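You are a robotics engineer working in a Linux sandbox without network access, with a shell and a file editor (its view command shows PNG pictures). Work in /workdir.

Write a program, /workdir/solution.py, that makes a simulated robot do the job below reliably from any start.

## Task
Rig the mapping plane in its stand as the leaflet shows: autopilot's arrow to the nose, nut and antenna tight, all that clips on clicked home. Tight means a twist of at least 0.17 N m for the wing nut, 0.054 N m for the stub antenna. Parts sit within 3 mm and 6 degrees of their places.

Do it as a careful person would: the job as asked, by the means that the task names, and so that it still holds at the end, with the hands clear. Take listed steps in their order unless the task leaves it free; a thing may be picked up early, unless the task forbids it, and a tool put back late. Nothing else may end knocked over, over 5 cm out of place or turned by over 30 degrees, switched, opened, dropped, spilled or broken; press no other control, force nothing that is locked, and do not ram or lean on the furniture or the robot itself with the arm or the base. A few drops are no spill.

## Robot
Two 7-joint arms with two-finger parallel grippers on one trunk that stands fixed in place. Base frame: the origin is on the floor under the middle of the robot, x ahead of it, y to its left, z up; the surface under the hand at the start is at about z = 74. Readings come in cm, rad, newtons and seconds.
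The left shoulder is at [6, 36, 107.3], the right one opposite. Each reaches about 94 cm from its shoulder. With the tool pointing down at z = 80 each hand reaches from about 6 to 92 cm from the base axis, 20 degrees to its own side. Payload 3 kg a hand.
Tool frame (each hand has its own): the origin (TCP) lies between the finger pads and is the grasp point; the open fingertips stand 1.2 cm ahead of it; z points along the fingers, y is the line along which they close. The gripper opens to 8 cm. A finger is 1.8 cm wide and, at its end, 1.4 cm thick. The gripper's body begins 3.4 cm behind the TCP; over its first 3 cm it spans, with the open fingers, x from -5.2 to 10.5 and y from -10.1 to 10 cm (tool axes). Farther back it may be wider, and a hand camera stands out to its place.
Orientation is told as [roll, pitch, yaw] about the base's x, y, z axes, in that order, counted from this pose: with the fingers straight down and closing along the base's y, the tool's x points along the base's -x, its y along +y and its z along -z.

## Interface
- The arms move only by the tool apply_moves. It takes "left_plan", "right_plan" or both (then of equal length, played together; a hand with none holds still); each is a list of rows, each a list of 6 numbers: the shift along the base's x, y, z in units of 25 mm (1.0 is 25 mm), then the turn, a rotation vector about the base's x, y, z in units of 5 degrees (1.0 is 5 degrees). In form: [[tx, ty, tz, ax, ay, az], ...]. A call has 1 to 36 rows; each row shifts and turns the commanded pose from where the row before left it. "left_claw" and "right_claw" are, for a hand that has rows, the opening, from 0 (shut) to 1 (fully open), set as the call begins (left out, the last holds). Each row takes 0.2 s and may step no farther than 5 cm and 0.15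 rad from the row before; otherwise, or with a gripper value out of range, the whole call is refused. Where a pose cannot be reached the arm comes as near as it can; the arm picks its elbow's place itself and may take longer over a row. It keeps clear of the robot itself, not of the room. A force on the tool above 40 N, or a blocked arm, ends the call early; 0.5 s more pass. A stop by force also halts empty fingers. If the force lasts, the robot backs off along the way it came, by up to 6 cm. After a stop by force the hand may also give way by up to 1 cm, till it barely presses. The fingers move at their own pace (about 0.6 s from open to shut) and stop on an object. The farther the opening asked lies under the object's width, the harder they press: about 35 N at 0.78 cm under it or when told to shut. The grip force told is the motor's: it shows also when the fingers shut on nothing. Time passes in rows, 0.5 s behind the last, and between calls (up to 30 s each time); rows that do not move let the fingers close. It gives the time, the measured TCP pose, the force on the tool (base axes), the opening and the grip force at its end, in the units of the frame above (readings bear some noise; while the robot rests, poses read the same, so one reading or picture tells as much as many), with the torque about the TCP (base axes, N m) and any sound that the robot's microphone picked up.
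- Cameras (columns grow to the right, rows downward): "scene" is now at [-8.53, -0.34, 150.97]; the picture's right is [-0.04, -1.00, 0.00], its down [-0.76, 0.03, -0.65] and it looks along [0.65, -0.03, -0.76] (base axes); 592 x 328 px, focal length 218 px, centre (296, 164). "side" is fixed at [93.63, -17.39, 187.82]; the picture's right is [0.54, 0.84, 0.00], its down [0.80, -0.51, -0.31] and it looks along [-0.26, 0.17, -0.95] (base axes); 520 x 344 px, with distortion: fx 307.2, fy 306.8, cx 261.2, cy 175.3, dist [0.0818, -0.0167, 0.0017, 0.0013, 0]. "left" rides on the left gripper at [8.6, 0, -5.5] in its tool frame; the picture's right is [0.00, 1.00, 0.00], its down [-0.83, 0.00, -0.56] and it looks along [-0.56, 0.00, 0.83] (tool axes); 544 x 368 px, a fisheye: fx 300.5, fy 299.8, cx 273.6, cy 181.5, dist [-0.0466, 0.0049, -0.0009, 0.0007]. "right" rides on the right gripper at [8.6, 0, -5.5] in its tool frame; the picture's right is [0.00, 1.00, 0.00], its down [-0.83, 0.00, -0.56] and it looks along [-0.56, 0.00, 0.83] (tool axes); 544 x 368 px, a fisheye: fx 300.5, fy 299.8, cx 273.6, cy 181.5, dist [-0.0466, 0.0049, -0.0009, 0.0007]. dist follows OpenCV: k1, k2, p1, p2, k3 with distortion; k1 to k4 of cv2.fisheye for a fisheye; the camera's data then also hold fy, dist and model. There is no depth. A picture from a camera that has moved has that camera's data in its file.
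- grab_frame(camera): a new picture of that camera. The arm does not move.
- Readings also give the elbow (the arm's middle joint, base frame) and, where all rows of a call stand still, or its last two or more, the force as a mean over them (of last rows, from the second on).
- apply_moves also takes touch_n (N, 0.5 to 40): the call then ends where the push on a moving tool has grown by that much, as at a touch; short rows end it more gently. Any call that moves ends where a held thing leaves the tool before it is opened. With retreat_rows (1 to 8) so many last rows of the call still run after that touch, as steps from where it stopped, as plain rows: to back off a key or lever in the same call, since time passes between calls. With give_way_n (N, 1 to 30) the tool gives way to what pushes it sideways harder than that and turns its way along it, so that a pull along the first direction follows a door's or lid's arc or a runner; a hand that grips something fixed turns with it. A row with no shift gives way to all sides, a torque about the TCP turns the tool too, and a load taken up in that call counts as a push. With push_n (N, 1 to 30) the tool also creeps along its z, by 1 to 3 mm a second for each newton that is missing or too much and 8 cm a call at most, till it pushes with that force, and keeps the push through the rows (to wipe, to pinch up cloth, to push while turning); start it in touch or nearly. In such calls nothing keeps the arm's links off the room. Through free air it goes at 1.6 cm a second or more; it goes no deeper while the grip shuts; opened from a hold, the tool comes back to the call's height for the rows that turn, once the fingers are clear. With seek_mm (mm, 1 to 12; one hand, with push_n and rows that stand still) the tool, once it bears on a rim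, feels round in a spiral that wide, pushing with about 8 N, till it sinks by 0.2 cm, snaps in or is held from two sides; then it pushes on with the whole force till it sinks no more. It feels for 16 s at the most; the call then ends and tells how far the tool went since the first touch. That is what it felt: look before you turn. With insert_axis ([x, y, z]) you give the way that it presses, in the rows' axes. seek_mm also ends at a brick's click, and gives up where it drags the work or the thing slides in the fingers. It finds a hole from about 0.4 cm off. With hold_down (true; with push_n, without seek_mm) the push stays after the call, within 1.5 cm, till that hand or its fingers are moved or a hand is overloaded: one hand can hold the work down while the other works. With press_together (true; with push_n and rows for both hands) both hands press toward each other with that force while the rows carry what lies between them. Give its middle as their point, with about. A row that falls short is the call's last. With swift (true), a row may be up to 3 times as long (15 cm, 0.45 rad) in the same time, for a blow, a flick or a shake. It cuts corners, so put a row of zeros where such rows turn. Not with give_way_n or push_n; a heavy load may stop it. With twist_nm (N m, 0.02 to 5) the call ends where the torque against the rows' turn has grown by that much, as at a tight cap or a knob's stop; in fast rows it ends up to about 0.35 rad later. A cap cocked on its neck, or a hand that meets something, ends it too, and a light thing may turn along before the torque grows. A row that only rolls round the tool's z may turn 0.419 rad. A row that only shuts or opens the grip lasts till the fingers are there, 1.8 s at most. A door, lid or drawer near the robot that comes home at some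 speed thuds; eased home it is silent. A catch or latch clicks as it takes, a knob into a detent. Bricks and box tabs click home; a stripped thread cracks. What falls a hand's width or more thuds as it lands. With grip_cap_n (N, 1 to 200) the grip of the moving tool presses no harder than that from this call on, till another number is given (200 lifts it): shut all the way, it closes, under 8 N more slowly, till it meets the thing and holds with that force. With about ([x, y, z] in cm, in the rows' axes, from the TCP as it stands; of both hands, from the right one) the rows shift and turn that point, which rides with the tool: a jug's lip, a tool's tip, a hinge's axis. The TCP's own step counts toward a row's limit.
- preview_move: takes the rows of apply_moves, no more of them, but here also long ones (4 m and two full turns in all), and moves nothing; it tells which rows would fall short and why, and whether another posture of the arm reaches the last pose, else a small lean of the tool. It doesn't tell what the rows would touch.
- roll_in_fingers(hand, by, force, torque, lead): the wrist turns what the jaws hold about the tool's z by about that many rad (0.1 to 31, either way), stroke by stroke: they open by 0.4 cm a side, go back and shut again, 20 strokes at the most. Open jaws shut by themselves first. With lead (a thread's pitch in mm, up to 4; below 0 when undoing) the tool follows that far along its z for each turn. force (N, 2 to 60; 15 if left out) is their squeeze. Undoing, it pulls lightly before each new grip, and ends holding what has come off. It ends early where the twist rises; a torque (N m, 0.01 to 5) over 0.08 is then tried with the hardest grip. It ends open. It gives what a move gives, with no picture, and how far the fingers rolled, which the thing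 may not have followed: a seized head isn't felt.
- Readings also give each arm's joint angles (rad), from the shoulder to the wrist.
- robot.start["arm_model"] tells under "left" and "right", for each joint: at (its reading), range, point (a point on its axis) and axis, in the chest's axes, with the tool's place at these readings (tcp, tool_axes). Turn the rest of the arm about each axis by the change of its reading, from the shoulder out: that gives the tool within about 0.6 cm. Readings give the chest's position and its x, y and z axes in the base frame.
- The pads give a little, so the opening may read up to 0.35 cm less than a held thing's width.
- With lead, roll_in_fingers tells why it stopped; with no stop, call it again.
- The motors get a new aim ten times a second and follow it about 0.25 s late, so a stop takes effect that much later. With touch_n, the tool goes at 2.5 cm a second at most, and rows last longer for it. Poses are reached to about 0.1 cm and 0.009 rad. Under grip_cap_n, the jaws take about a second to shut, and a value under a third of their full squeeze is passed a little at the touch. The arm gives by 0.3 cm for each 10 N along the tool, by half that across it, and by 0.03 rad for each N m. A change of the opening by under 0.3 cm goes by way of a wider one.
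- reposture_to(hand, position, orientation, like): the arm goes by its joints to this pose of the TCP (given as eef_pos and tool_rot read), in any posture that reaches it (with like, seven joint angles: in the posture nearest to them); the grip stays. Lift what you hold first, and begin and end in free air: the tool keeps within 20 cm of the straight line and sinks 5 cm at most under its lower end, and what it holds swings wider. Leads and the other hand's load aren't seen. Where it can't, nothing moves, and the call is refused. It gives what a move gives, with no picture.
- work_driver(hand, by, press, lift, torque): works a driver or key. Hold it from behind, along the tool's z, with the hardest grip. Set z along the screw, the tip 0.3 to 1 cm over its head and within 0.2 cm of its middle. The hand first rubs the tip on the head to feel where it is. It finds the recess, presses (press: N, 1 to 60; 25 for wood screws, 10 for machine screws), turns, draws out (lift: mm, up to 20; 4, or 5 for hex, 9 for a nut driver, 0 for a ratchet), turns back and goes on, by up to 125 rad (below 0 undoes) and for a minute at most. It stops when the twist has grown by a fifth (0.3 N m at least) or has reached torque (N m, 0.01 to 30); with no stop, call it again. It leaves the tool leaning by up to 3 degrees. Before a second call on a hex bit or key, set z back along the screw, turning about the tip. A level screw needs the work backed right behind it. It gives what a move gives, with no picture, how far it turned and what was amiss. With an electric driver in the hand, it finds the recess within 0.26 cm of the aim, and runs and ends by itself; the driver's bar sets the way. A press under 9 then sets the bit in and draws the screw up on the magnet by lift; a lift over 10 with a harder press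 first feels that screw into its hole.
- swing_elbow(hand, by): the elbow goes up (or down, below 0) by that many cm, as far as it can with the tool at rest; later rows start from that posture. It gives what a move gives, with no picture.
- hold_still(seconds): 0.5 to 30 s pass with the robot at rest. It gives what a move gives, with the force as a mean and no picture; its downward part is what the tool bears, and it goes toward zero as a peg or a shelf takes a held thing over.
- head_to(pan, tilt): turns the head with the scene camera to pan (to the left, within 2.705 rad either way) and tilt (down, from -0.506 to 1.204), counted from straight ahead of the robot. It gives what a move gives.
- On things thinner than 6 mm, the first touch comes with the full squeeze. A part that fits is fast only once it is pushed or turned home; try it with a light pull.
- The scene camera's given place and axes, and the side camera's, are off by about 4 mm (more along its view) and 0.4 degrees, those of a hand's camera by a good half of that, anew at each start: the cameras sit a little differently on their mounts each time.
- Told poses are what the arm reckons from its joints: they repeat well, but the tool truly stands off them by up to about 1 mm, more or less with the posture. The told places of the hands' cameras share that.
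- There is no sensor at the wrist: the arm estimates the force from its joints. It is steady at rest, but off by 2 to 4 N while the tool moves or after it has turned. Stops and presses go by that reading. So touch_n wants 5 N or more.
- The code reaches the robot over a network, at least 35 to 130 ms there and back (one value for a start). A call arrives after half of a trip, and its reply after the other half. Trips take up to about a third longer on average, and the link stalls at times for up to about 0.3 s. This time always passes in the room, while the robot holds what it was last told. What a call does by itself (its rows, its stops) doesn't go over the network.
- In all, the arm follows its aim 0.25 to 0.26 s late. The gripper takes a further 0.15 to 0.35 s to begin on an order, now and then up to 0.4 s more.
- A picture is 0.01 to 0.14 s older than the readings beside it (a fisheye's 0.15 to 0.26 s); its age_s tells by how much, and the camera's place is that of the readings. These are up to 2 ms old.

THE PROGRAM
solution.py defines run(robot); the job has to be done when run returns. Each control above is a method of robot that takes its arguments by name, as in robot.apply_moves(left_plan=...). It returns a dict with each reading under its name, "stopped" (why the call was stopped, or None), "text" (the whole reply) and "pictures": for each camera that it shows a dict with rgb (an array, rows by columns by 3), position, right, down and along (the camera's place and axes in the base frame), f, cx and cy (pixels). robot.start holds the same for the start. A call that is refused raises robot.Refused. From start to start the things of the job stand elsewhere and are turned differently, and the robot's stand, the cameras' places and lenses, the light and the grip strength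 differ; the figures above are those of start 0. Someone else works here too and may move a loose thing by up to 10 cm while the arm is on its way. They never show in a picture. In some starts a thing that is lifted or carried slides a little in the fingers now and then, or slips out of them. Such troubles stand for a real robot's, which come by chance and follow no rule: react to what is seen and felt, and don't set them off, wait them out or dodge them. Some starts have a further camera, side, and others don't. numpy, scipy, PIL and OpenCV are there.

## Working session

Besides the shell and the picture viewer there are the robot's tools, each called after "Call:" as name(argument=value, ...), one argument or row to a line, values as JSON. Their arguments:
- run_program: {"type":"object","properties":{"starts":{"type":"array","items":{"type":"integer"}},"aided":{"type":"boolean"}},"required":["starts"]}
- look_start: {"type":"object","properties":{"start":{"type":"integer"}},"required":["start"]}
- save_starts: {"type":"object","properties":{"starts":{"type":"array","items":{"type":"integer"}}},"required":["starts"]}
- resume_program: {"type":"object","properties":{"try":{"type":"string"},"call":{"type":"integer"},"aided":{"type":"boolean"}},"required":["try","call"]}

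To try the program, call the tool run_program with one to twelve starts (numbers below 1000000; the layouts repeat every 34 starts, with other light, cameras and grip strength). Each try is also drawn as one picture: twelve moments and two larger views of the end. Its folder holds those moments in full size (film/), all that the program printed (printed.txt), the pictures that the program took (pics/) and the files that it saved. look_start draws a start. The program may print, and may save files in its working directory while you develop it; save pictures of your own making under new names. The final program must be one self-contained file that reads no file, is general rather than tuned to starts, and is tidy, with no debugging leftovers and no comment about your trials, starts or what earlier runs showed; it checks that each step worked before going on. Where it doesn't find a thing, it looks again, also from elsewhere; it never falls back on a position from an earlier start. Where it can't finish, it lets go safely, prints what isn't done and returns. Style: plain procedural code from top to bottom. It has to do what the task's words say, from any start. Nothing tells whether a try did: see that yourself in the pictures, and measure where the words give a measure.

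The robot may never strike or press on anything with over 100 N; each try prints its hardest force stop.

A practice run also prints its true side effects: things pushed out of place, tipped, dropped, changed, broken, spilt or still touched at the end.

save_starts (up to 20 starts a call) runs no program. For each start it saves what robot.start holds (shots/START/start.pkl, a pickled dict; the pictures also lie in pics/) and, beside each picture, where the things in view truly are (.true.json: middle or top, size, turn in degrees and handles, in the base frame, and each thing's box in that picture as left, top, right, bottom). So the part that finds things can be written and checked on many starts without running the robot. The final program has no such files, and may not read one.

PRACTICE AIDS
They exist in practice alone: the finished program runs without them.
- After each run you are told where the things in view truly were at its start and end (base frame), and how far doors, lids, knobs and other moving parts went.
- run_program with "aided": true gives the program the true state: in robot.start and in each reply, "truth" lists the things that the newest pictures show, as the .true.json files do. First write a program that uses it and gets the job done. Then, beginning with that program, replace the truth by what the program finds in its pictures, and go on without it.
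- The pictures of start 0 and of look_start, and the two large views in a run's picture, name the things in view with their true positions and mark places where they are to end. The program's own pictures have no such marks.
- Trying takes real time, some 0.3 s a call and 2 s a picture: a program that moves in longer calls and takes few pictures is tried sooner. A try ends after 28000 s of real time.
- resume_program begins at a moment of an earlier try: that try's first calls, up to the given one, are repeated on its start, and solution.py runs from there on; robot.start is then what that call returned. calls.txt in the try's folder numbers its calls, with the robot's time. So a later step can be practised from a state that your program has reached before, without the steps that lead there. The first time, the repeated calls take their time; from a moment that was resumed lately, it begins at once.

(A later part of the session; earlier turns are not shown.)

View /workdir/v/a1.png

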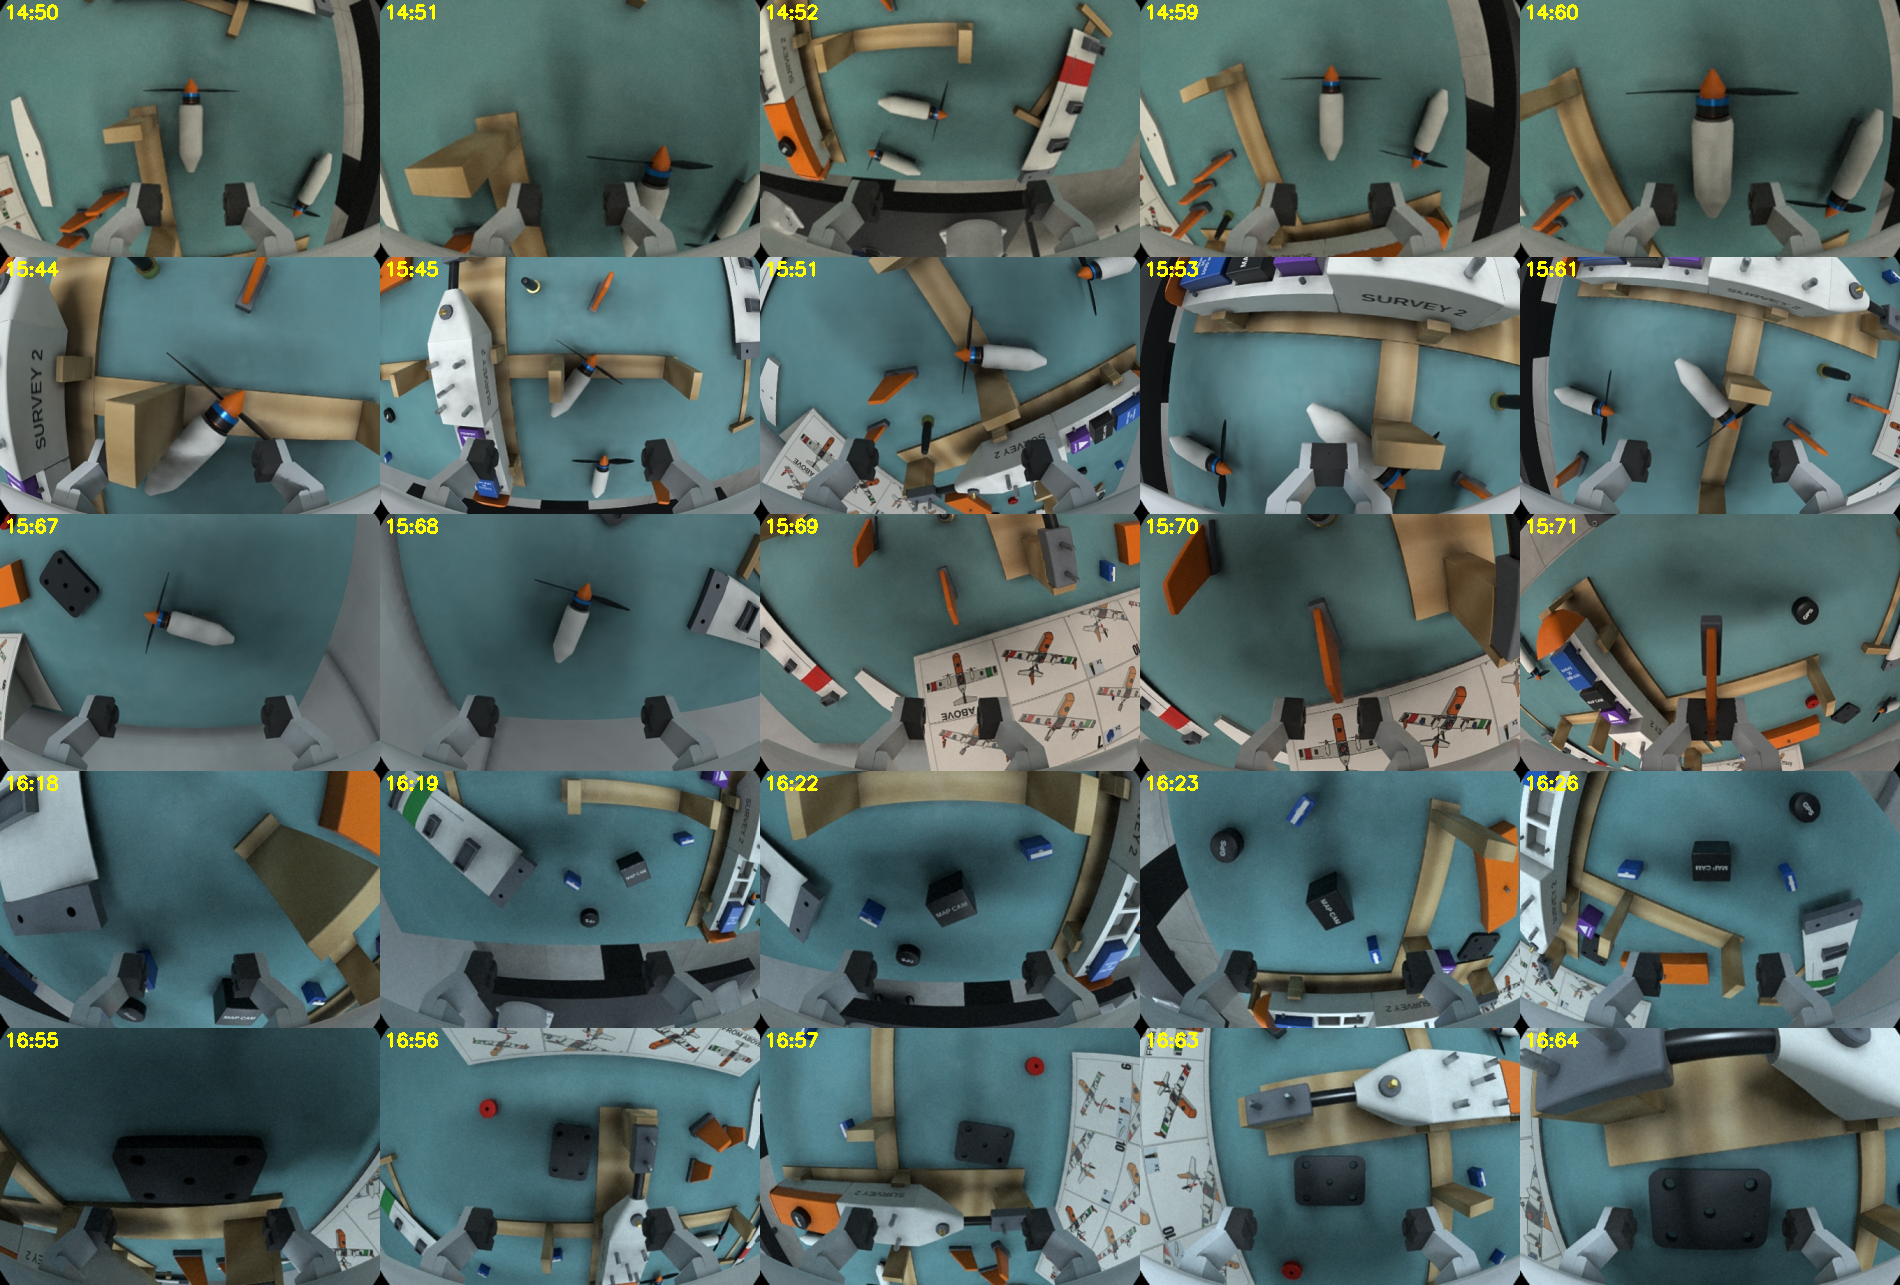

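View /workdir/v/a2.png

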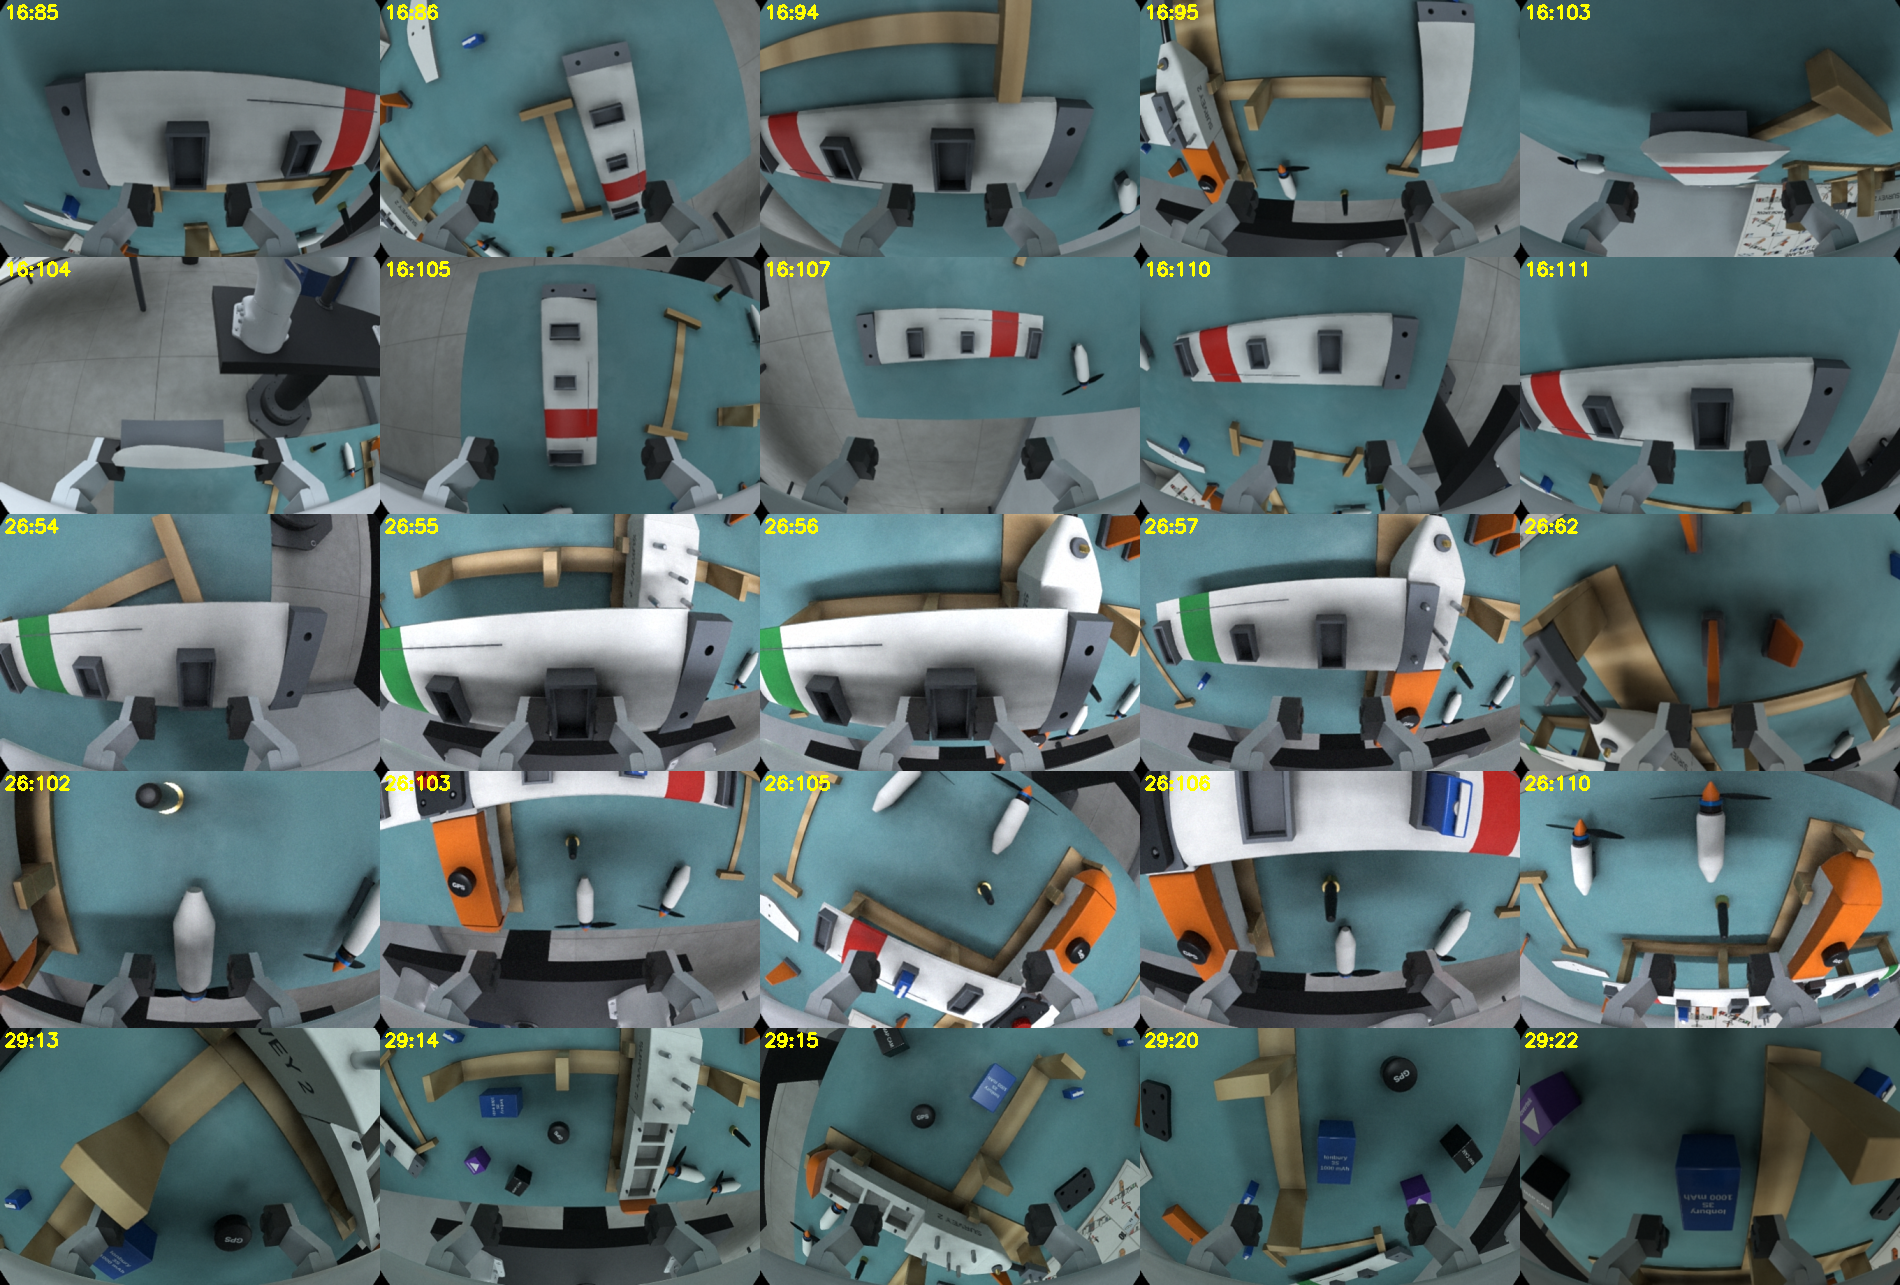

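View /workdir/v/a3.png

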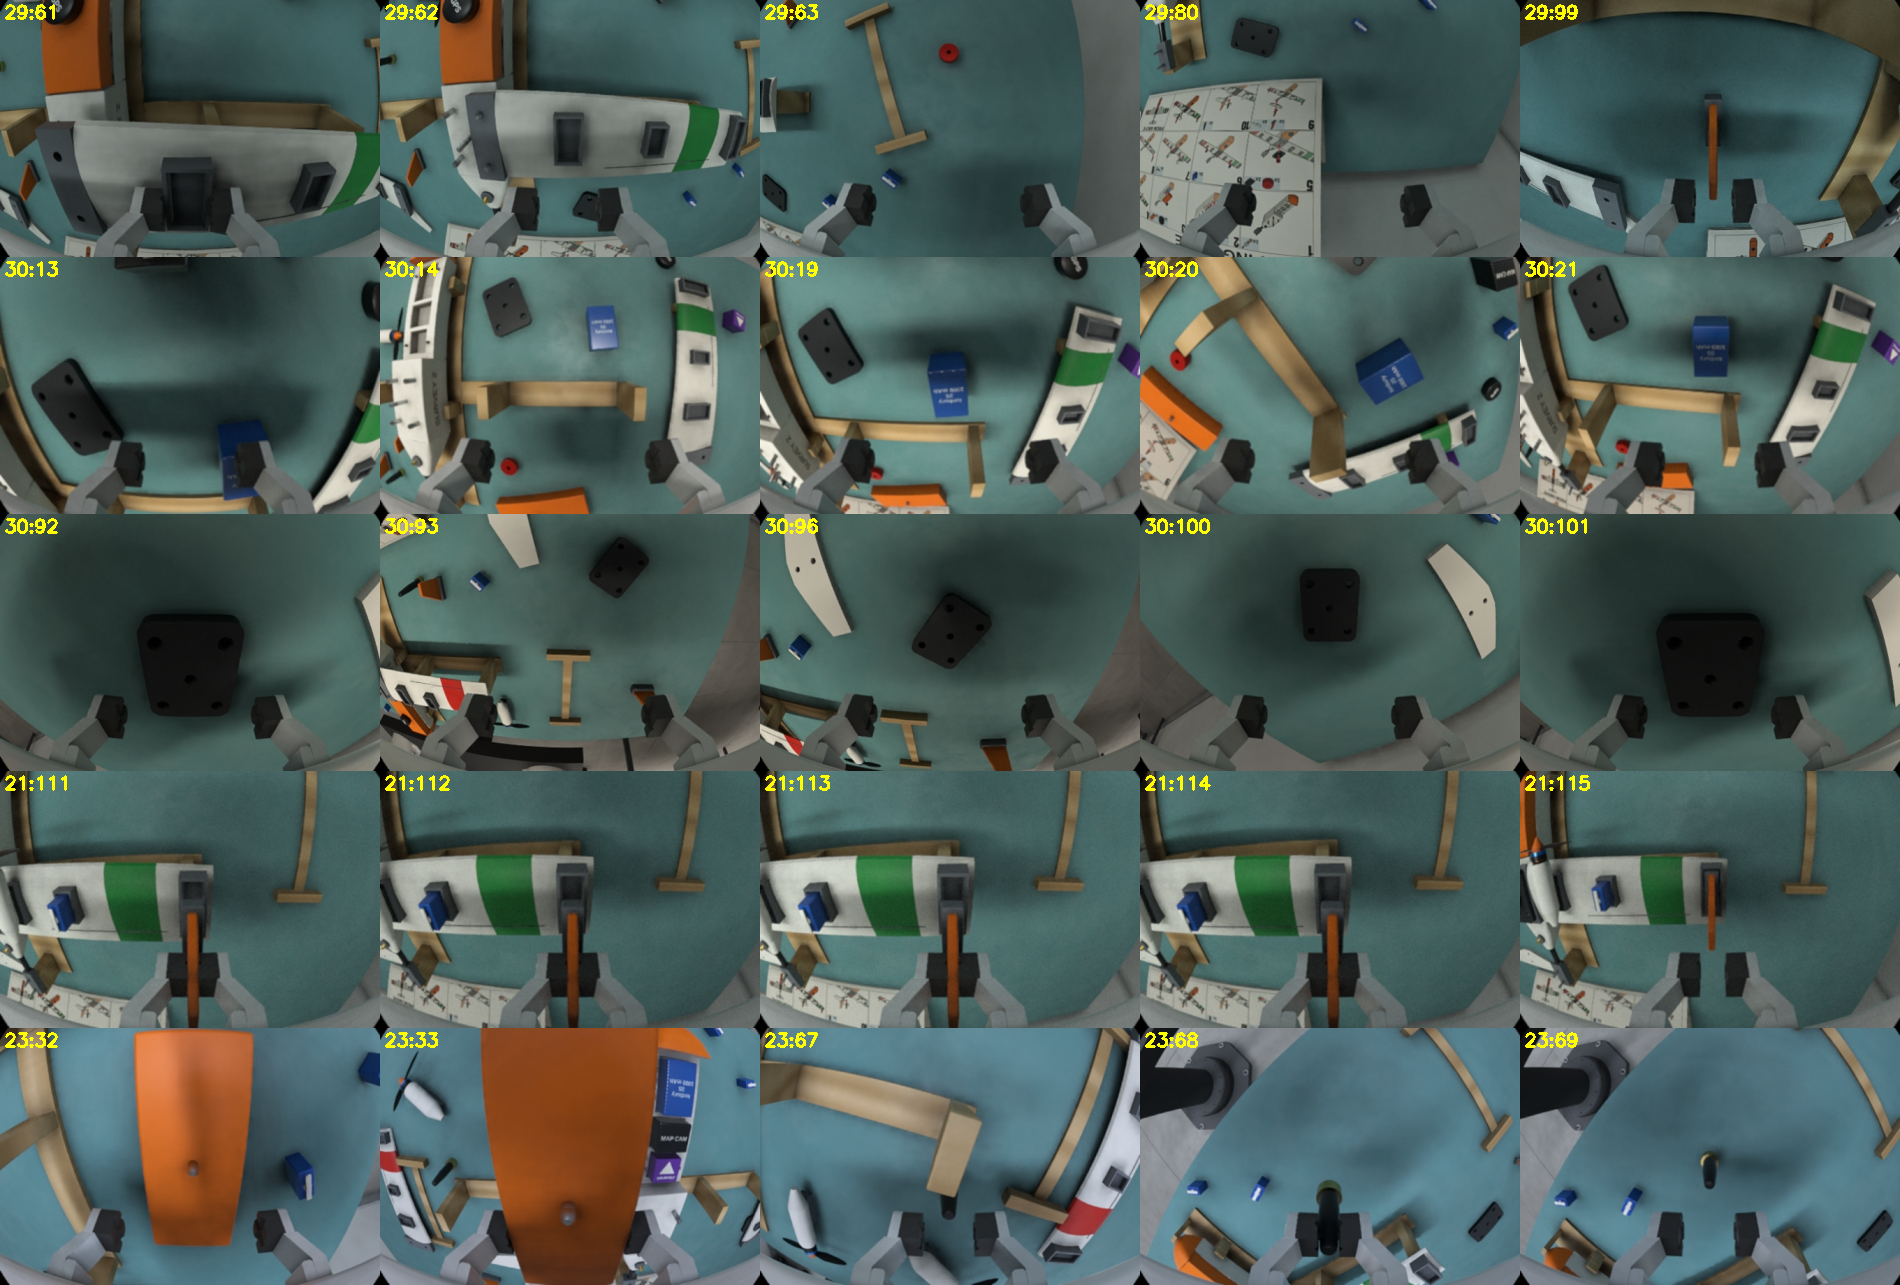

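Call:
run_program(
  starts=[153,154,156,163,71,72,73,74,75,76,77,78],
)

```text
start 153: the program ran to its end; ended at 2197 s after 954 calls; force stops 1, the hardest at 41 N; side effects: none; picture: runs/026_start153/film.png
truly, at the start (base frame, cm): plane battery middle [62.5, 21.0, 75.7], turned 141.0 degrees; mapping camera middle [71.3, 32.3, 75.7], turned 145.0 degrees; autopilot middle [76.7, 25.1, 75.6], turned -21.0 degrees; red-banded wing middle [76.2, -37.1, 76.7], turned -5.0 degrees; wing servo middle [75.2, 8.9, 75.4], turned 145.0 degrees; green-banded wing middle [87.5, 40.6, 75.1], turned 93.0 degrees; wing servo middle [57.7, 11.4, 75.4], turned -151.0 degrees; wing clamp middle [63.8, 29.7, 74.4], turned 8.0 degrees; tailplane middle [90.0, -18.4, 74.4], turned -96.0 degrees; bay hatch middle [85.0, 14.0, 75.6], turned 84.0 degrees; gps puck middle [53.0, 15.1, 74.7], turned -27.0 degrees; wing nut middle [87.6, 6.7, 74.7], turned -121.0 degrees; tail fin middle [78.4, -10.7, 78.1], turned 72.0 degrees; stub antenna middle [64.9, -51.1, 77.0], turned -11.0 degrees; motor pod middle [56.3, -12.4, 75.7], turned 13.0 degrees; motor pod middle [52.9, -26.6, 75.7], turned -121.0 degrees
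truly, at the end (base frame, cm): plane battery middle [54.7, 0.0, 80.1], turned 90.0 degrees; autopilot middle [63.1, 0.1, 80.0], turned -90.0 degrees; red-banded wing middle [70.5, -14.3, 83.7], turned -90.0 degrees; wing servo middle [69.9, 16.4, 85.3], turned 90.0 degrees; green-banded wing middle [70.5, 14.2, 83.7], turned -90.0 degrees; wing servo middle [69.9, -16.5, 85.3], turned 91.0 degrees; wing clamp middle [70.5, 0.0, 84.2], turned 90.0 degrees; tailplane middle [86.4, -0.1, 82.4], turned 90.0 degrees; bay hatch middle [58.4, 0.1, 81.9], turned 90.0 degrees; gps puck middle [58.4, 0.1, 83.4], turned -51.0 degrees; wing nut middle [70.4, 0.0, 85.3], turned 144.0 degrees; tail fin middle [86.7, -0.1, 86.9], turned -90.0 degrees; stub antenna middle [78.2, 0.0, 85.8], turned -34.0 degrees; motor pod middle [68.1, -9.2, 85.6], turned -89.0 degrees; motor pod middle [68.1, 9.2, 85.6], turned -90.0 degrees; winglet middle [70.3, 26.6, 86.7], turned -90.0 degrees
The plane is rigged.

start 154: the program ran to its end; ended at 3487 s after 1472 calls; force stops 0; side effects: none; picture: runs/026_start154/film.png
truly, at the start (base frame, cm): plane battery middle [77.4, 30.9, 75.7], turned -156.0 degrees; mapping camera middle [47.1, 18.1, 75.7], turned 55.0 degrees; autopilot middle [64.5, 31.7, 75.6], turned 25.0 degrees; red-banded wing middle [73.1, -46.6, 76.1], turned 13.0 degrees; wing servo middle [55.1, 8.4, 75.4], turned -88.0 degrees; green-banded wing middle [74.7, 44.7, 76.5], turned -171.0 degrees; wing servo middle [61.3, 25.1, 75.4], turned 3.0 degrees; wing clamp middle [61.3, 17.7, 74.4], turned -10.0 degrees; tailplane middle [88.7, -21.8, 74.4], turned -92.0 degrees; bay hatch middle [93.1, 24.7, 75.6], turned -74.0 degrees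; gps puck middle [49.2, 27.1, 74.7], turned 160.0 degrees; wing nut middle [77.5, 13.0, 74.7], turned 127.0 degrees; tail fin middle [61.2, -16.2, 78.1], turned 179.0 degrees; stub antenna middle [66.4, -9.5, 77.0], turned 55.0 degrees; motor pod middle [52.2, -12.1, 75.7], turned 97.0 degrees; motor pod middle [60.0, -27.8, 75.7], turned -158.0 degrees
truly, at the end (base frame, cm): plane battery middle [54.8, 0.1, 80.1], turned 90.0 degrees; mapping camera middle [59.6, 0.0, 80.1], turned 90.0 degrees; autopilot middle [63.2, 0.0, 80.0], turned -91.0 degrees; red-banded wing middle [70.4, -14.3, 83.7], turned -90.0 degrees; wing servo middle [69.8, -16.5, 85.3], turned -90.0 degrees; green-banded wing middle [70.4, 14.2, 83.7], turned -89.0 degrees; wing servo middle [69.7, 16.5, 85.3], turned 91.0 degrees; wing clamp middle [70.5, 0.0, 84.2], turned -90.0 degrees; tailplane middle [86.5, -0.1, 82.4], turned -90.0 degrees; bay hatch middle [58.5, 0.1, 81.9], turned -90.0 degrees; gps puck middle [58.5, 0.1, 83.4], turned 179.0 degrees; wing nut middle [70.5, 0.0, 85.3], turned 112.0 degrees; tail fin middle [86.7, -0.1, 86.9], turned -91.0 degrees; stub antenna middle [66.4, -9.5, 77.0], turned 55.0 degrees; motor pod middle [68.1, 9.2, 85.6], turned -90.0 degrees; motor pod middle [68.1, -9.2, 85.6], turned -90.0 degrees
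Stopped: there is no way to get at the antenna. Not done: antenna

start 156: the program ran to its end; ended at 1218 s after 575 calls; force stops 0; side effects: none; picture: runs/026_start156/film.png
truly, at the start (base frame, cm): plane battery middle [58.6, 4.8, 75.7], turned 19.0 degrees; mapping camera middle [56.6, 20.6, 75.7], turned 23.0 degrees; autopilot middle [77.9, 20.0, 75.6], turned 47.0 degrees; red-banded wing middle [63.0, -53.6, 75.1], turned 160.0 degrees; wing servo middle [64.2, -19.5, 75.4], turned -37.0 degrees; green-banded wing middle [57.1, 45.4, 76.2], turned -114.0 degrees; wing servo middle [50.8, 2.7, 75.4], turned 100.0 degrees; wing clamp middle [87.6, 15.7, 74.4], turned -21.0 degrees; tailplane middle [91.0, -37.5, 74.4], turned -91.0 degrees; bay hatch middle [86.0, 34.0, 75.6], turned -42.0 degrees; gps puck middle [48.6, 9.8, 74.7], turned -46.0 degrees; wing nut middle [63.9, 12.6, 74.7], turned -120.0 degrees; tail fin middle [65.5, -35.0, 78.1], turned -30.0 degrees; stub antenna middle [88.2, -17.4, 77.0], turned 119.0 degrees; motor pod middle [53.5, -18.7, 75.7], turned -74.0 degrees; motor pod middle [52.1, -32.0, 75.7], turned -89.0 degrees
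truly, at the end (base frame, cm): plane battery middle [54.8, -4.9, 80.1], turned 90.0 degrees; mapping camera middle [59.6, -5.0, 80.1], turned -90.0 degrees; autopilot middle [63.2, -5.0, 80.0], turned -90.0 degrees; red-banded wing middle [70.4, -19.2, 83.7], turned -90.0 degrees; wing servo middle [69.8, -21.5, 85.3], turned -90.0 degrees; green-banded wing middle [70.6, 9.3, 83.7], turned -90.0 degrees; wing servo middle [70.0, 11.5, 85.3], turned 90.0 degrees; wing clamp middle [70.5, -5.0, 84.2], turned -90.0 degrees; tailplane middle [86.5, -5.1, 82.4], turned -90.0 degrees; bay hatch middle [58.5, -4.9, 81.9], turned -90.0 degrees; gps puck middle [58.5, -4.9, 83.4], turned -59.0 degrees; wing nut middle [70.5, -5.0, 85.3], turned 124.0 degrees; tail fin middle [86.7, -5.0, 86.9], turned -90.0 degrees; stub antenna middle [78.3, -5.0, 85.8], turned -171.0 degrees; motor pod middle [68.2, 4.2, 85.6], turned -91.0 degrees; motor pod middle [68.1, -14.2, 85.6], turned -90.0 degrees
The plane is rigged.

start 163: the program ran to its end; ended at 971 s after 488 calls; force stops 0; side effects: none; picture: runs/026_start163/film.png
truly, at the start (base frame, cm): plane battery middle [57.4, 17.2, 75.7], turned -3.0 degrees; mapping camera middle [53.8, 27.1, 75.7], turned -88.0 degrees; autopilot middle [63.3, 9.8, 75.6], turned 48.0 degrees; red-banded wing middle [81.6, -38.4, 76.4], turned -104.0 degrees; wing servo middle [71.3, 32.5, 75.4], turned -82.0 degrees; green-banded wing middle [70.1, 41.6, 76.7], turned -177.0 degrees; wing servo middle [92.0, 33.2, 75.4], turned -104.0 degrees; wing clamp middle [80.7, -8.9, 74.4], turned 77.0 degrees; tailplane middle [92.4, -38.2, 74.4], turned 125.0 degrees; bay hatch middle [85.6, 16.7, 75.6],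 turned -130.0 degrees; gps puck middle [48.6, 21.9, 74.7], turned 162.0 degrees; wing nut middle [77.9, 31.7, 74.8], turned -90.0 degrees; tail fin middle [52.9, -41.9, 78.1], turned -103.0 degrees; stub antenna middle [88.9, -16.6, 77.0], turned -179.0 degrees; motor pod middle [61.8, -16.2, 75.7], turned -155.0 degrees; motor pod middle [59.7, -29.9, 75.7], turned -93.0 degrees
truly, at the end (base frame, cm): plane battery middle [54.9, 0.0, 80.1], turned -90.0 degrees; mapping camera middle [59.6, 0.0, 80.1], turned -90.0 degrees; autopilot middle [63.2, 0.0, 80.0], turned -90.0 degrees; red-banded wing middle [70.5, -14.2, 83.7], turned -90.0 degrees; wing servo middle [71.3, 32.5, 75.4], turned -82.0 degrees; green-banded wing middle [70.6, 14.3, 83.7], turned -90.0 degrees; wing servo middle [92.0, 33.2, 75.4], turned -104.0 degrees; wing clamp middle [76.6, -9.5, 74.4], turned 119.0 degrees; tailplane middle [86.3, -35.7, 74.4], turned 126.0 degrees; bay hatch middle [58.5, 0.0, 81.9], turned -90.0 degrees; gps puck middle [58.5, 0.0, 83.4], turned 115.0 degrees; wing nut middle [77.9, 31.7, 74.8], turned -90.0 degrees; tail fin middle [52.9, -41.9, 78.1], turned -103.0 degrees; stub antenna middle [69.9, -52.0, 77.0], turned -88.0 degrees; motor pod middle [54.0, -15.9, 75.7], turned -95.0 degrees; motor pod middle [59.7, -29.9, 75.7], turned -93.0 degrees
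Stopped: there is no way to get at the clamp. Not done: clamp, nut, servo, servo, pod, pod, winglet, winglet, tailplane, fin, antenna

start 71: the program ran to its end; ended at 1628 s after 721 calls; force stops 0; side effects: none; picture: runs/026_start71/film.png
truly, at the start (base frame, cm): plane battery middle [45.0, 17.6, 75.7], turned -84.0 degrees; mapping camera middle [65.7, 23.2, 75.7], turned 92.0 degrees; autopilot middle [45.5, 23.0, 75.6], turned -93.0 degrees; red-banded wing middle [53.6, -53.2, 75.9], turned -58.0 degrees; wing servo middle [50.3, 10.3, 75.4], turned 62.0 degrees; green-banded wing middle [40.5, 46.2, 75.9], turned -169.0 degrees; wing servo middle [36.8, 18.4, 75.4], turned 8.0 degrees; wing clamp middle [73.3, 26.2, 74.4], turned 164.0 degrees; tailplane middle [74.9, -21.9, 74.4], turned -90.0 degrees; bay hatch middle [68.2, 46.2, 75.6], turned -100.0 degrees; gps puck middle [40.3, 28.9, 74.7], turned -60.0 degrees; wing nut middle [63.9, 28.2, 74.7], turned -7.0 degrees; tail fin middle [83.9, -29.5, 78.1], turned -58.0 degrees; stub antenna middle [58.0, -31.0, 77.0], turned 119.0 degrees; motor pod middle [32.2, -13.3, 75.7], turned 160.0 degrees; motor pod middle [45.4, -28.2, 75.7], turned 18.0 degrees
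truly, at the end (base frame, cm): plane battery middle [39.8, -0.1, 80.1], turned -90.0 degrees; mapping camera middle [44.6, -0.1, 80.1], turned 90.0 degrees; autopilot middle [48.2, 0.0, 80.0], turned -90.0 degrees; red-banded wing middle [55.5, -14.3, 83.7], turned -90.0 degrees; wing servo middle [68.2, -36.1, 75.4], turned -137.0 degrees; green-banded wing middle [55.5, 14.2, 83.7], turned -90.0 degrees; wing servo middle [36.8, 18.4, 75.4], turned 8.0 degrees; wing clamp middle [55.5, -0.1, 84.2], turned 90.0 degrees; tailplane middle [74.9, -21.9, 74.4], turned -90.0 degrees; bay hatch middle [43.5, 0.0, 81.9], turned -90.0 degrees; gps puck middle [43.5, 0.0, 83.4], turned -116.0 degrees; wing nut middle [66.0, 38.0, 74.8], turned -6.0 degrees; tail fin middle [83.9, -29.5, 78.1], turned -58.0 degrees; stub antenna middle [58.0, -31.0, 77.0], turned 119.0 degrees; motor pod middle [32.2, -13.3, 75.7], turned 160.0 degrees; motor pod middle [40.0, -28.0, 75.7], turned -72.0 degrees
Stopped: there is no way to get at the clamp. Not done: clamp, nut, servo, servo, pod, pod, winglet, winglet, tailplane, fin, antenna

start 72: the program ran to its end; ended at 1342 s after 636 calls; force stops 0; side effects: none; picture: runs/026_start72/film.png
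truly, at the start (base frame, cm): plane battery middle [41.9, 16.4, 75.7], turned -50.0 degrees; mapping camera middle [38.6, 9.0, 75.7], turned -29.0 degrees; autopilot middle [45.6, 26.8, 75.6], turned -81.0 degrees; red-banded wing middle [61.1, -48.0, 75.5], turned 89.0 degrees; wing servo middle [39.9, 29.9, 75.4], turned 77.0 degrees; green-banded wing middle [44.6, 43.8, 76.7], turned -8.0 degrees; wing servo middle [38.4, 24.9, 75.4], turned 21.0 degrees; wing clamp middle [91.3, 31.9, 74.4], turned -96.0 degrees; tailplane middle [79.6, -38.3, 74.4], turned -57.0 degrees; bay hatch middle [78.2, 17.1, 75.6], turned 0.0 degrees; gps puck middle [49.2, 14.3, 74.7], turned -119.0 degrees; wing nut middle [68.4, 10.7, 74.7], turned 90.0 degrees; tail fin middle [52.2, -9.9, 78.1], turned 165.0 degrees; stub antenna middle [67.3, -7.2, 77.0], turned 149.0 degrees; motor pod middle [42.7, -11.3, 75.7], turned -94.0 degrees; motor pod middle [46.2, -29.6, 75.7], turned 41.0 degrees
truly, at the end (base frame, cm): plane battery middle [44.9, 0.0, 80.1], turned -90.0 degrees; mapping camera middle [49.7, -0.1, 80.1], turned -90.0 degrees; autopilot middle [53.2, 0.0, 80.0], turned -90.0 degrees; red-banded wing middle [60.6, -14.3, 83.7], turned -90.0 degrees; wing servo middle [60.0, 16.5, 85.3], turned 90.0 degrees; green-banded wing middle [60.6, 14.3, 83.7], turned -90.0 degrees; wing servo middle [60.0, -16.5, 85.3], turned -90.0 degrees; wing clamp middle [60.6, 0.0, 84.2], turned -90.0 degrees; tailplane middle [70.2, -8.8, 74.8], turned -102.0 degrees; bay hatch middle [48.6, 0.0, 81.9], turned -90.0 degrees; gps puck middle [48.6, 0.0, 83.4], turned -108.0 degrees; wing nut middle [60.6, 0.0, 85.3], turned 5.0 degrees; tail fin middle [76.0, 31.9, 78.1],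 turned -104.0 degrees; stub antenna middle [65.9, 40.0, 77.0], turned 149.0 degrees; motor pod middle [58.2, 9.2, 85.6], turned -90.0 degrees; motor pod middle [58.2, -9.2, 85.6], turned -90.0 degrees
Stopped: there is no way to get at the tailplane. Not done: tailplane, fin, antenna

start 73: the program ran to its end; ended at 1224 s after 566 calls; force stops 0; side effects: none; picture: runs/026_start73/film.png
truly, at the start (base frame, cm): plane battery middle [39.9, 30.3, 75.7], turned -53.0 degrees; mapping camera middle [34.0, 14.8, 75.7], turned -151.0 degrees; autopilot middle [36.4, 23.0, 75.6], turned 178.0 degrees; red-banded wing middle [45.1, -38.6, 76.0], turned -17.0 degrees; wing servo middle [54.9, 17.2, 75.4], turned 11.0 degrees; green-banded wing middle [42.2, 58.8, 76.0], turned -46.0 degrees; wing servo middle [55.0, 26.6, 75.4], turned -94.0 degrees; wing clamp middle [64.3, 17.2, 74.4], turned -146.0 degrees; tailplane middle [65.6, -29.8, 74.4], turned 81.0 degrees; bay hatch middle [64.8, 43.5, 75.6], turned -99.0 degrees; gps puck middle [42.4, 16.3, 74.7], turned -137.0 degrees; wing nut middle [42.5, 40.1, 74.7], turned 26.0 degrees; tail fin middle [81.0, -19.0, 78.1], turned -152.0 degrees; stub antenna middle [61.3, -3.0, 77.0], turned 8.0 degrees; motor pod middle [30.1, -8.2, 75.7], turned -116.0 degrees; motor pod middle [45.1, -17.6, 75.7], turned 131.0 degrees
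truly, at the end (base frame, cm): plane battery middle [34.8, 5.0, 80.1], turned -90.0 degrees; mapping camera middle [39.6, 5.0, 80.1], turned 90.0 degrees; autopilot middle [43.2, 5.0, 80.0], turned -89.0 degrees; red-banded wing middle [50.6, -9.2, 83.7], turned -90.0 degrees; wing servo middle [50.0, -11.4, 85.3], turned -90.0 degrees; green-banded wing middle [50.6, 19.3, 83.7], turned -90.0 degrees; wing servo middle [50.1, 21.6, 85.3], turned -90.0 degrees; wing clamp middle [50.5, 5.1, 84.2], turned -90.0 degrees; tailplane middle [66.5, 5.1, 82.4], turned -90.0 degrees; bay hatch middle [38.5, 5.0, 81.9], turned -90.0 degrees; gps puck middle [38.5, 5.0, 83.4], turned -172.0 degrees; wing nut middle [50.5, 5.1, 85.3], turned -87.0 degrees; tail fin middle [66.8, 5.1, 86.9], turned -90.0 degrees; stub antenna middle [58.3, 5.1, 85.8], turned -42.0 degrees; motor pod middle [48.2, 14.3, 85.6], turned -91.0 degrees; motor pod middle [48.2, -4.1, 85.6], turned -90.0 degrees
The plane is rigged.

start 74: the program ran to its end; ended at 1047 s after 480 calls; force stops 0; side effects: none; picture: runs/026_start74/film.png
truly, at the start (base frame, cm): plane battery middle [40.8, 10.3, 75.7], turned -35.0 degrees; mapping camera middle [80.8, 19.4, 75.7], turned -132.0 degrees; autopilot middle [49.1, 15.2, 75.6], turned -160.0 degrees; red-banded wing middle [52.0, -53.0, 76.5], turned 124.0 degrees; wing servo middle [63.8, 18.8, 75.4], turned 144.0 degrees; green-banded wing middle [45.5, 42.5, 76.4], turned 91.0 degrees; wing servo middle [34.9, 27.4, 75.4], turned -140.0 degrees; wing clamp middle [71.3, 13.8, 74.4], turned -147.0 degrees; tailplane middle [78.6, -40.2, 74.4], turned 122.0 degrees; bay hatch middle [75.5, 32.7, 75.6], turned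 63.0 degrees; gps puck middle [41.9, 24.5, 74.7], turned -68.0 degrees; wing nut middle [72.9, 45.9, 74.7], turned -65.0 degrees; tail fin middle [48.2, -8.8, 78.1], turned -47.0 degrees; stub antenna middle [71.9, -11.2, 77.0], turned -71.0 degrees; motor pod middle [38.9, -13.2, 75.7], turned 0.0 degrees; motor pod middle [45.4, -25.2, 75.7], turned -85.0 degrees
truly, at the end (base frame, cm): plane battery middle [44.9, 0.0, 80.1], turned -90.0 degrees; mapping camera middle [49.6, 0.0, 80.1], turned -91.0 degrees; autopilot middle [53.2, 0.0, 80.0], turned -90.0 degrees; red-banded wing middle [60.5, -14.3, 83.7], turned -90.0 degrees; green-banded wing middle [60.6, 14.2, 83.7], turned -90.0 degrees; wing servo middle [60.1, 16.5, 85.3], turned -91.0 degrees; wing clamp middle [60.6, 0.0, 84.2], turned -90.0 degrees; tailplane middle [76.5, 0.0, 82.4], turned -90.0 degrees; bay hatch middle [48.6, 0.0, 81.9], turned 90.0 degrees; gps puck middle [48.6, 0.0, 83.4], turned -118.0 degrees; wing nut middle [60.6, 0.0, 85.3], turned -127.0 degrees; tail fin middle [76.8, -0.1, 86.9], turned -91.0 degrees; stub antenna middle [68.4, 0.0, 85.8], turned -95.0 degrees; motor pod middle [58.3, 9.2, 85.6], turned -90.0 degrees; motor pod middle [58.2, -9.2, 85.6], turned -90.0 degrees; winglet middle [60.5, 26.6, 86.7], turned -90.0 degrees
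The plane is rigged.

start 75: the program ran to its end; ended at 1426 s after 702 calls; force stops 0; side effects: none; picture: runs/026_start75/film.png
truly, at the start (base frame, cm): plane battery middle [47.9, 8.4, 75.7], turned -165.0 degrees; mapping camera middle [71.5, 5.7, 75.7], turned 76.0 degrees; autopilot middle [55.4, 14.8, 75.6], turned 164.0 degrees; red-banded wing middle [65.0, -50.6, 76.7], turned 141.0 degrees; wing servo middle [76.3, 6.4, 75.4], turned 92.0 degrees; green-banded wing middle [57.6, 36.1, 76.6], turned -106.0 degrees; wing servo middle [49.9, -13.2, 75.4], turned -106.0 degrees; wing clamp middle [76.4, 16.4, 74.4], turned 128.0 degrees; tailplane middle [89.0, -33.5, 74.4], turned 29.0 degrees; bay hatch middle [90.8, 31.3, 75.6], turned 133.0 degrees; wing nut middle [57.0, 5.2, 74.7], turned 3.0 degrees; tail fin middle [78.0, -14.0, 78.1], turned -27.0 degrees; stub antenna middle [47.5, -31.4, 77.0], turned -19.0 degrees; motor pod middle [59.9, -19.3, 75.7], turned -103.0 degrees; motor pod middle [44.5, -21.8, 75.7], turned 105.0 degrees; winglet middle [72.7, -21.2, 76.7], turned -114.0 degrees
truly, at the end (base frame, cm): plane battery middle [49.9, -5.1, 80.1], turned 90.0 degrees; mapping camera middle [54.6, -5.0, 80.1], turned 90.0 degrees; autopilot middle [58.2, -5.1, 80.0], turned -90.0 degrees; red-banded wing middle [65.5, -19.3, 83.7], turned -90.0 degrees; wing servo middle [60.1, 42.0, 75.4], turned 33.0 degrees; green-banded wing middle [65.6, 9.2, 83.7], turned -90.0 degrees; wing servo middle [49.9, -13.2, 75.4], turned -106.0 degrees; wing clamp middle [65.6, -5.1, 84.2], turned 90.0 degrees; tailplane middle [89.0, -33.5, 74.4], turned 29.0 degrees; bay hatch middle [53.5, -5.0, 81.9],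 turned 90.0 degrees; gps puck middle [53.5, -5.0, 83.4], turned -139.0 degrees; wing nut middle [59.5, -0.4, 75.1], turned 12.0 degrees; tail fin middle [78.0, -47.9, 78.1], turned -87.0 degrees; stub antenna middle [47.5, -31.4, 77.0], turned -19.0 degrees; motor pod middle [80.0, 25.9, 75.7], turned -44.0 degrees; motor pod middle [44.5, -21.8, 75.7], turned 105.0 degrees
Stopped: there is no way to get at the nut. Not done: nut, servo, servo, pod, pod, winglet, winglet, tailplane, fin, antenna

start 76: the program ran to its end; ended at 1333 s after 636 calls; force stops 0; side effects: none; picture: runs/026_start76/film.png
truly, at the start (base frame, cm): plane battery middle [48.8, 23.1, 75.7], turned -88.0 degrees; mapping camera middle [47.0, 3.4, 75.7], turned 128.0 degrees; autopilot middle [51.6, 11.0, 75.6], turned 53.0 degrees; red-banded wing middle [48.8, -52.4, 76.1], turned 28.0 degrees; wing servo middle [46.8, 13.4, 75.4], turned 59.0 degrees; green-banded wing middle [64.4, 41.6, 76.2], turned -36.0 degrees; wing servo middle [54.0, 4.2, 75.4], turned -56.0 degrees; wing clamp middle [74.6, 19.1, 74.4], turned -149.0 degrees; tailplane middle [72.5, -37.5, 74.4], turned -75.0 degrees; bay hatch middle [75.3, 8.6, 75.6], turned -103.0 degrees; gps puck middle [39.6, 30.0, 74.7], turned -12.0 degrees; wing nut middle [66.8, 17.9, 74.7], turned -81.0 degrees; tail fin middle [66.2, -15.1, 78.1], turned 138.0 degrees; stub antenna middle [52.6, -32.4, 77.0], turned 95.0 degrees; motor pod middle [41.1, -18.3, 75.7], turned 109.0 degrees; motor pod middle [54.8, -22.0, 75.7], turned 87.0 degrees
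truly, at the end (base frame, cm): plane battery middle [44.9, -5.0, 80.1], turned -90.0 degrees; mapping camera middle [49.7, -5.1, 80.1], turned 90.0 degrees; autopilot middle [53.3, -5.0, 80.0], turned -90.0 degrees; red-banded wing middle [60.5, -19.3, 83.7], turned -90.0 degrees; wing servo middle [60.1, 11.5, 85.3], turned 90.0 degrees; green-banded wing middle [60.6, 9.2, 83.7], turned -90.0 degrees; wing servo middle [60.0, -21.6, 85.3], turned -90.0 degrees; wing clamp middle [60.6, -5.1, 84.2], turned -90.0 degrees; tailplane middle [76.6, -5.0, 82.4], turned -90.0 degrees; bay hatch middle [48.6, -5.0, 81.9], turned -90.0 degrees; gps puck middle [48.6, -5.0, 83.4], turned -10.0 degrees; wing nut middle [60.6, -5.0, 85.3], turned -76.0 degrees; tail fin middle [76.8, -5.1, 86.9], turned -90.0 degrees; stub antenna middle [68.4, -5.1, 85.8], turned 165.0 degrees; motor pod middle [58.3, 4.2, 85.6], turned -90.0 degrees; motor pod middle [58.2, -14.2, 85.6], turned -90.0 degrees
The plane is rigged.

start 77: the program ran to its end; ended at 1154 s after 536 calls; force stops 0; side effects: none; picture: runs/026_start77/film.png
truly, at the start (base frame, cm): plane battery middle [60.8, 32.0, 75.7], turned 158.0 degrees; mapping camera middle [46.4, 21.6, 75.7], turned -112.0 degrees; autopilot middle [38.6, 29.4, 75.6], turned 165.0 degrees; red-banded wing middle [46.9, -38.7, 76.1], turned -85.0 degrees; wing servo middle [45.7, -2.6, 75.4], turned 145.0 degrees; green-banded wing middle [50.2, 49.5, 75.6], turned 87.0 degrees; wing servo middle [74.7, 26.9, 75.4], turned -93.0 degrees; wing clamp middle [62.6, 21.6, 74.4], turned -113.0 degrees; tailplane middle [84.7, -20.1, 74.4], turned 176.0 degrees; bay hatch middle [68.8, 46.1, 75.6],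 turned -172.0 degrees; gps puck middle [35.6, 17.9, 74.7], turned 5.0 degrees; wing nut middle [64.3, -0.7, 74.7], turned 27.0 degrees; tail fin middle [64.3, -22.2, 78.1], turned -82.0 degrees; stub antenna middle [46.5, -8.4, 77.0], turned 110.0 degrees; motor pod middle [32.6, -2.7, 75.7], turned 164.0 degrees; motor pod middle [40.3, -17.1, 75.7], turned -99.0 degrees
truly, at the end (base frame, cm): plane battery middle [39.7, 10.1, 80.1], turned 90.0 degrees; mapping camera middle [44.5, 10.0, 80.1], turned -90.0 degrees; autopilot middle [48.2, 10.0, 80.0], turned -90.0 degrees; red-banded wing middle [55.4, -4.3, 83.7], turned -90.0 degrees; wing servo middle [54.8, -6.5, 85.3], turned 90.0 degrees; green-banded wing middle [55.5, 24.2, 83.7], turned -90.0 degrees; wing servo middle [55.0, 26.4, 85.3], turned -91.0 degrees; wing clamp middle [55.5, 10.0, 84.2], turned 90.0 degrees; tailplane middle [71.4, 9.9, 82.4], turned -90.0 degrees; bay hatch middle [43.5, 10.0, 81.9], turned 90.0 degrees; gps puck middle [43.5, 10.0, 83.4], turned -15.0 degrees; wing nut middle [55.5, 10.0, 85.3], turned 48.0 degrees; tail fin middle [71.7, 9.9, 86.9], turned -91.0 degrees; stub antenna middle [63.3, 9.9, 85.8], turned -167.0 degrees; motor pod middle [53.2, 19.2, 85.6], turned -90.0 degrees; motor pod middle [53.0, 0.8, 85.6], turned -91.0 degrees
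The plane is rigged.

start 78: the program ran to its end; ended at 1064 s after 497 calls; force stops 0; side effects: none; picture: runs/026_start78/film.png
truly, at the start (base frame, cm): plane battery middle [42.8, 21.4, 75.7], turned 10.0 degrees; mapping camera middle [40.2, 30.2, 75.7], turned 63.0 degrees; autopilot middle [33.0, 35.2, 75.6], turned 15.0 degrees; red-banded wing middle [56.5, -40.3, 76.6], turned -6.0 degrees; wing servo middle [28.0, 21.3, 75.4], turned -46.0 degrees; green-banded wing middle [54.3, 54.3, 76.4], turned -165.0 degrees; wing servo middle [70.6, 35.4, 75.4], turned -174.0 degrees; wing clamp middle [58.3, 29.7, 74.4], turned 153.0 degrees; tailplane middle [75.7, -26.8, 74.4], turned -159.0 degrees; bay hatch middle [60.5, 17.3, 75.6], turned -92.0 degrees; gps puck middle [37.9, 12.2, 74.7], turned -126.0 degrees; wing nut middle [68.9, 26.8, 74.7], turned -31.0 degrees; tail fin middle [53.9, -26.5, 78.1], turned -159.0 degrees; stub antenna middle [63.7, -4.3, 77.0], turned -134.0 degrees; motor pod middle [41.8, -8.1, 75.7], turned 117.0 degrees; motor pod middle [41.4, -24.8, 75.7], turned -148.0 degrees
truly, at the end (base frame, cm): plane battery middle [34.9, 5.1, 80.1], turned 90.0 degrees; mapping camera middle [39.7, 5.0, 80.1], turned 90.0 degrees; autopilot middle [43.3, 5.0, 80.0], turned -90.0 degrees; red-banded wing middle [50.5, -9.3, 83.7], turned -90.0 degrees; wing servo middle [49.9, -11.5, 85.3], turned -90.0 degrees; green-banded wing middle [50.7, 19.2, 83.7], turned -91.0 degrees; wing servo middle [50.1, 21.5, 85.3], turned 89.0 degrees; wing clamp middle [50.5, 5.0, 84.2], turned 90.0 degrees; tailplane middle [66.5, 4.9, 82.4], turned -90.0 degrees; bay hatch middle [38.6, 5.0, 81.9], turned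 -90.0 degrees; gps puck middle [38.6, 5.0, 83.4], turned -164.0 degrees; wing nut middle [50.6, 5.0, 85.3], turned -82.0 degrees; tail fin middle [66.8, 4.9, 86.9], turned -90.0 degrees; stub antenna middle [58.4, 5.0, 85.8], turned -132.0 degrees; motor pod middle [48.3, 14.2, 85.6], turned -90.0 degrees; motor pod middle [48.2, -4.2, 85.6], turned -90.0 degrees
The plane is rigged.
```

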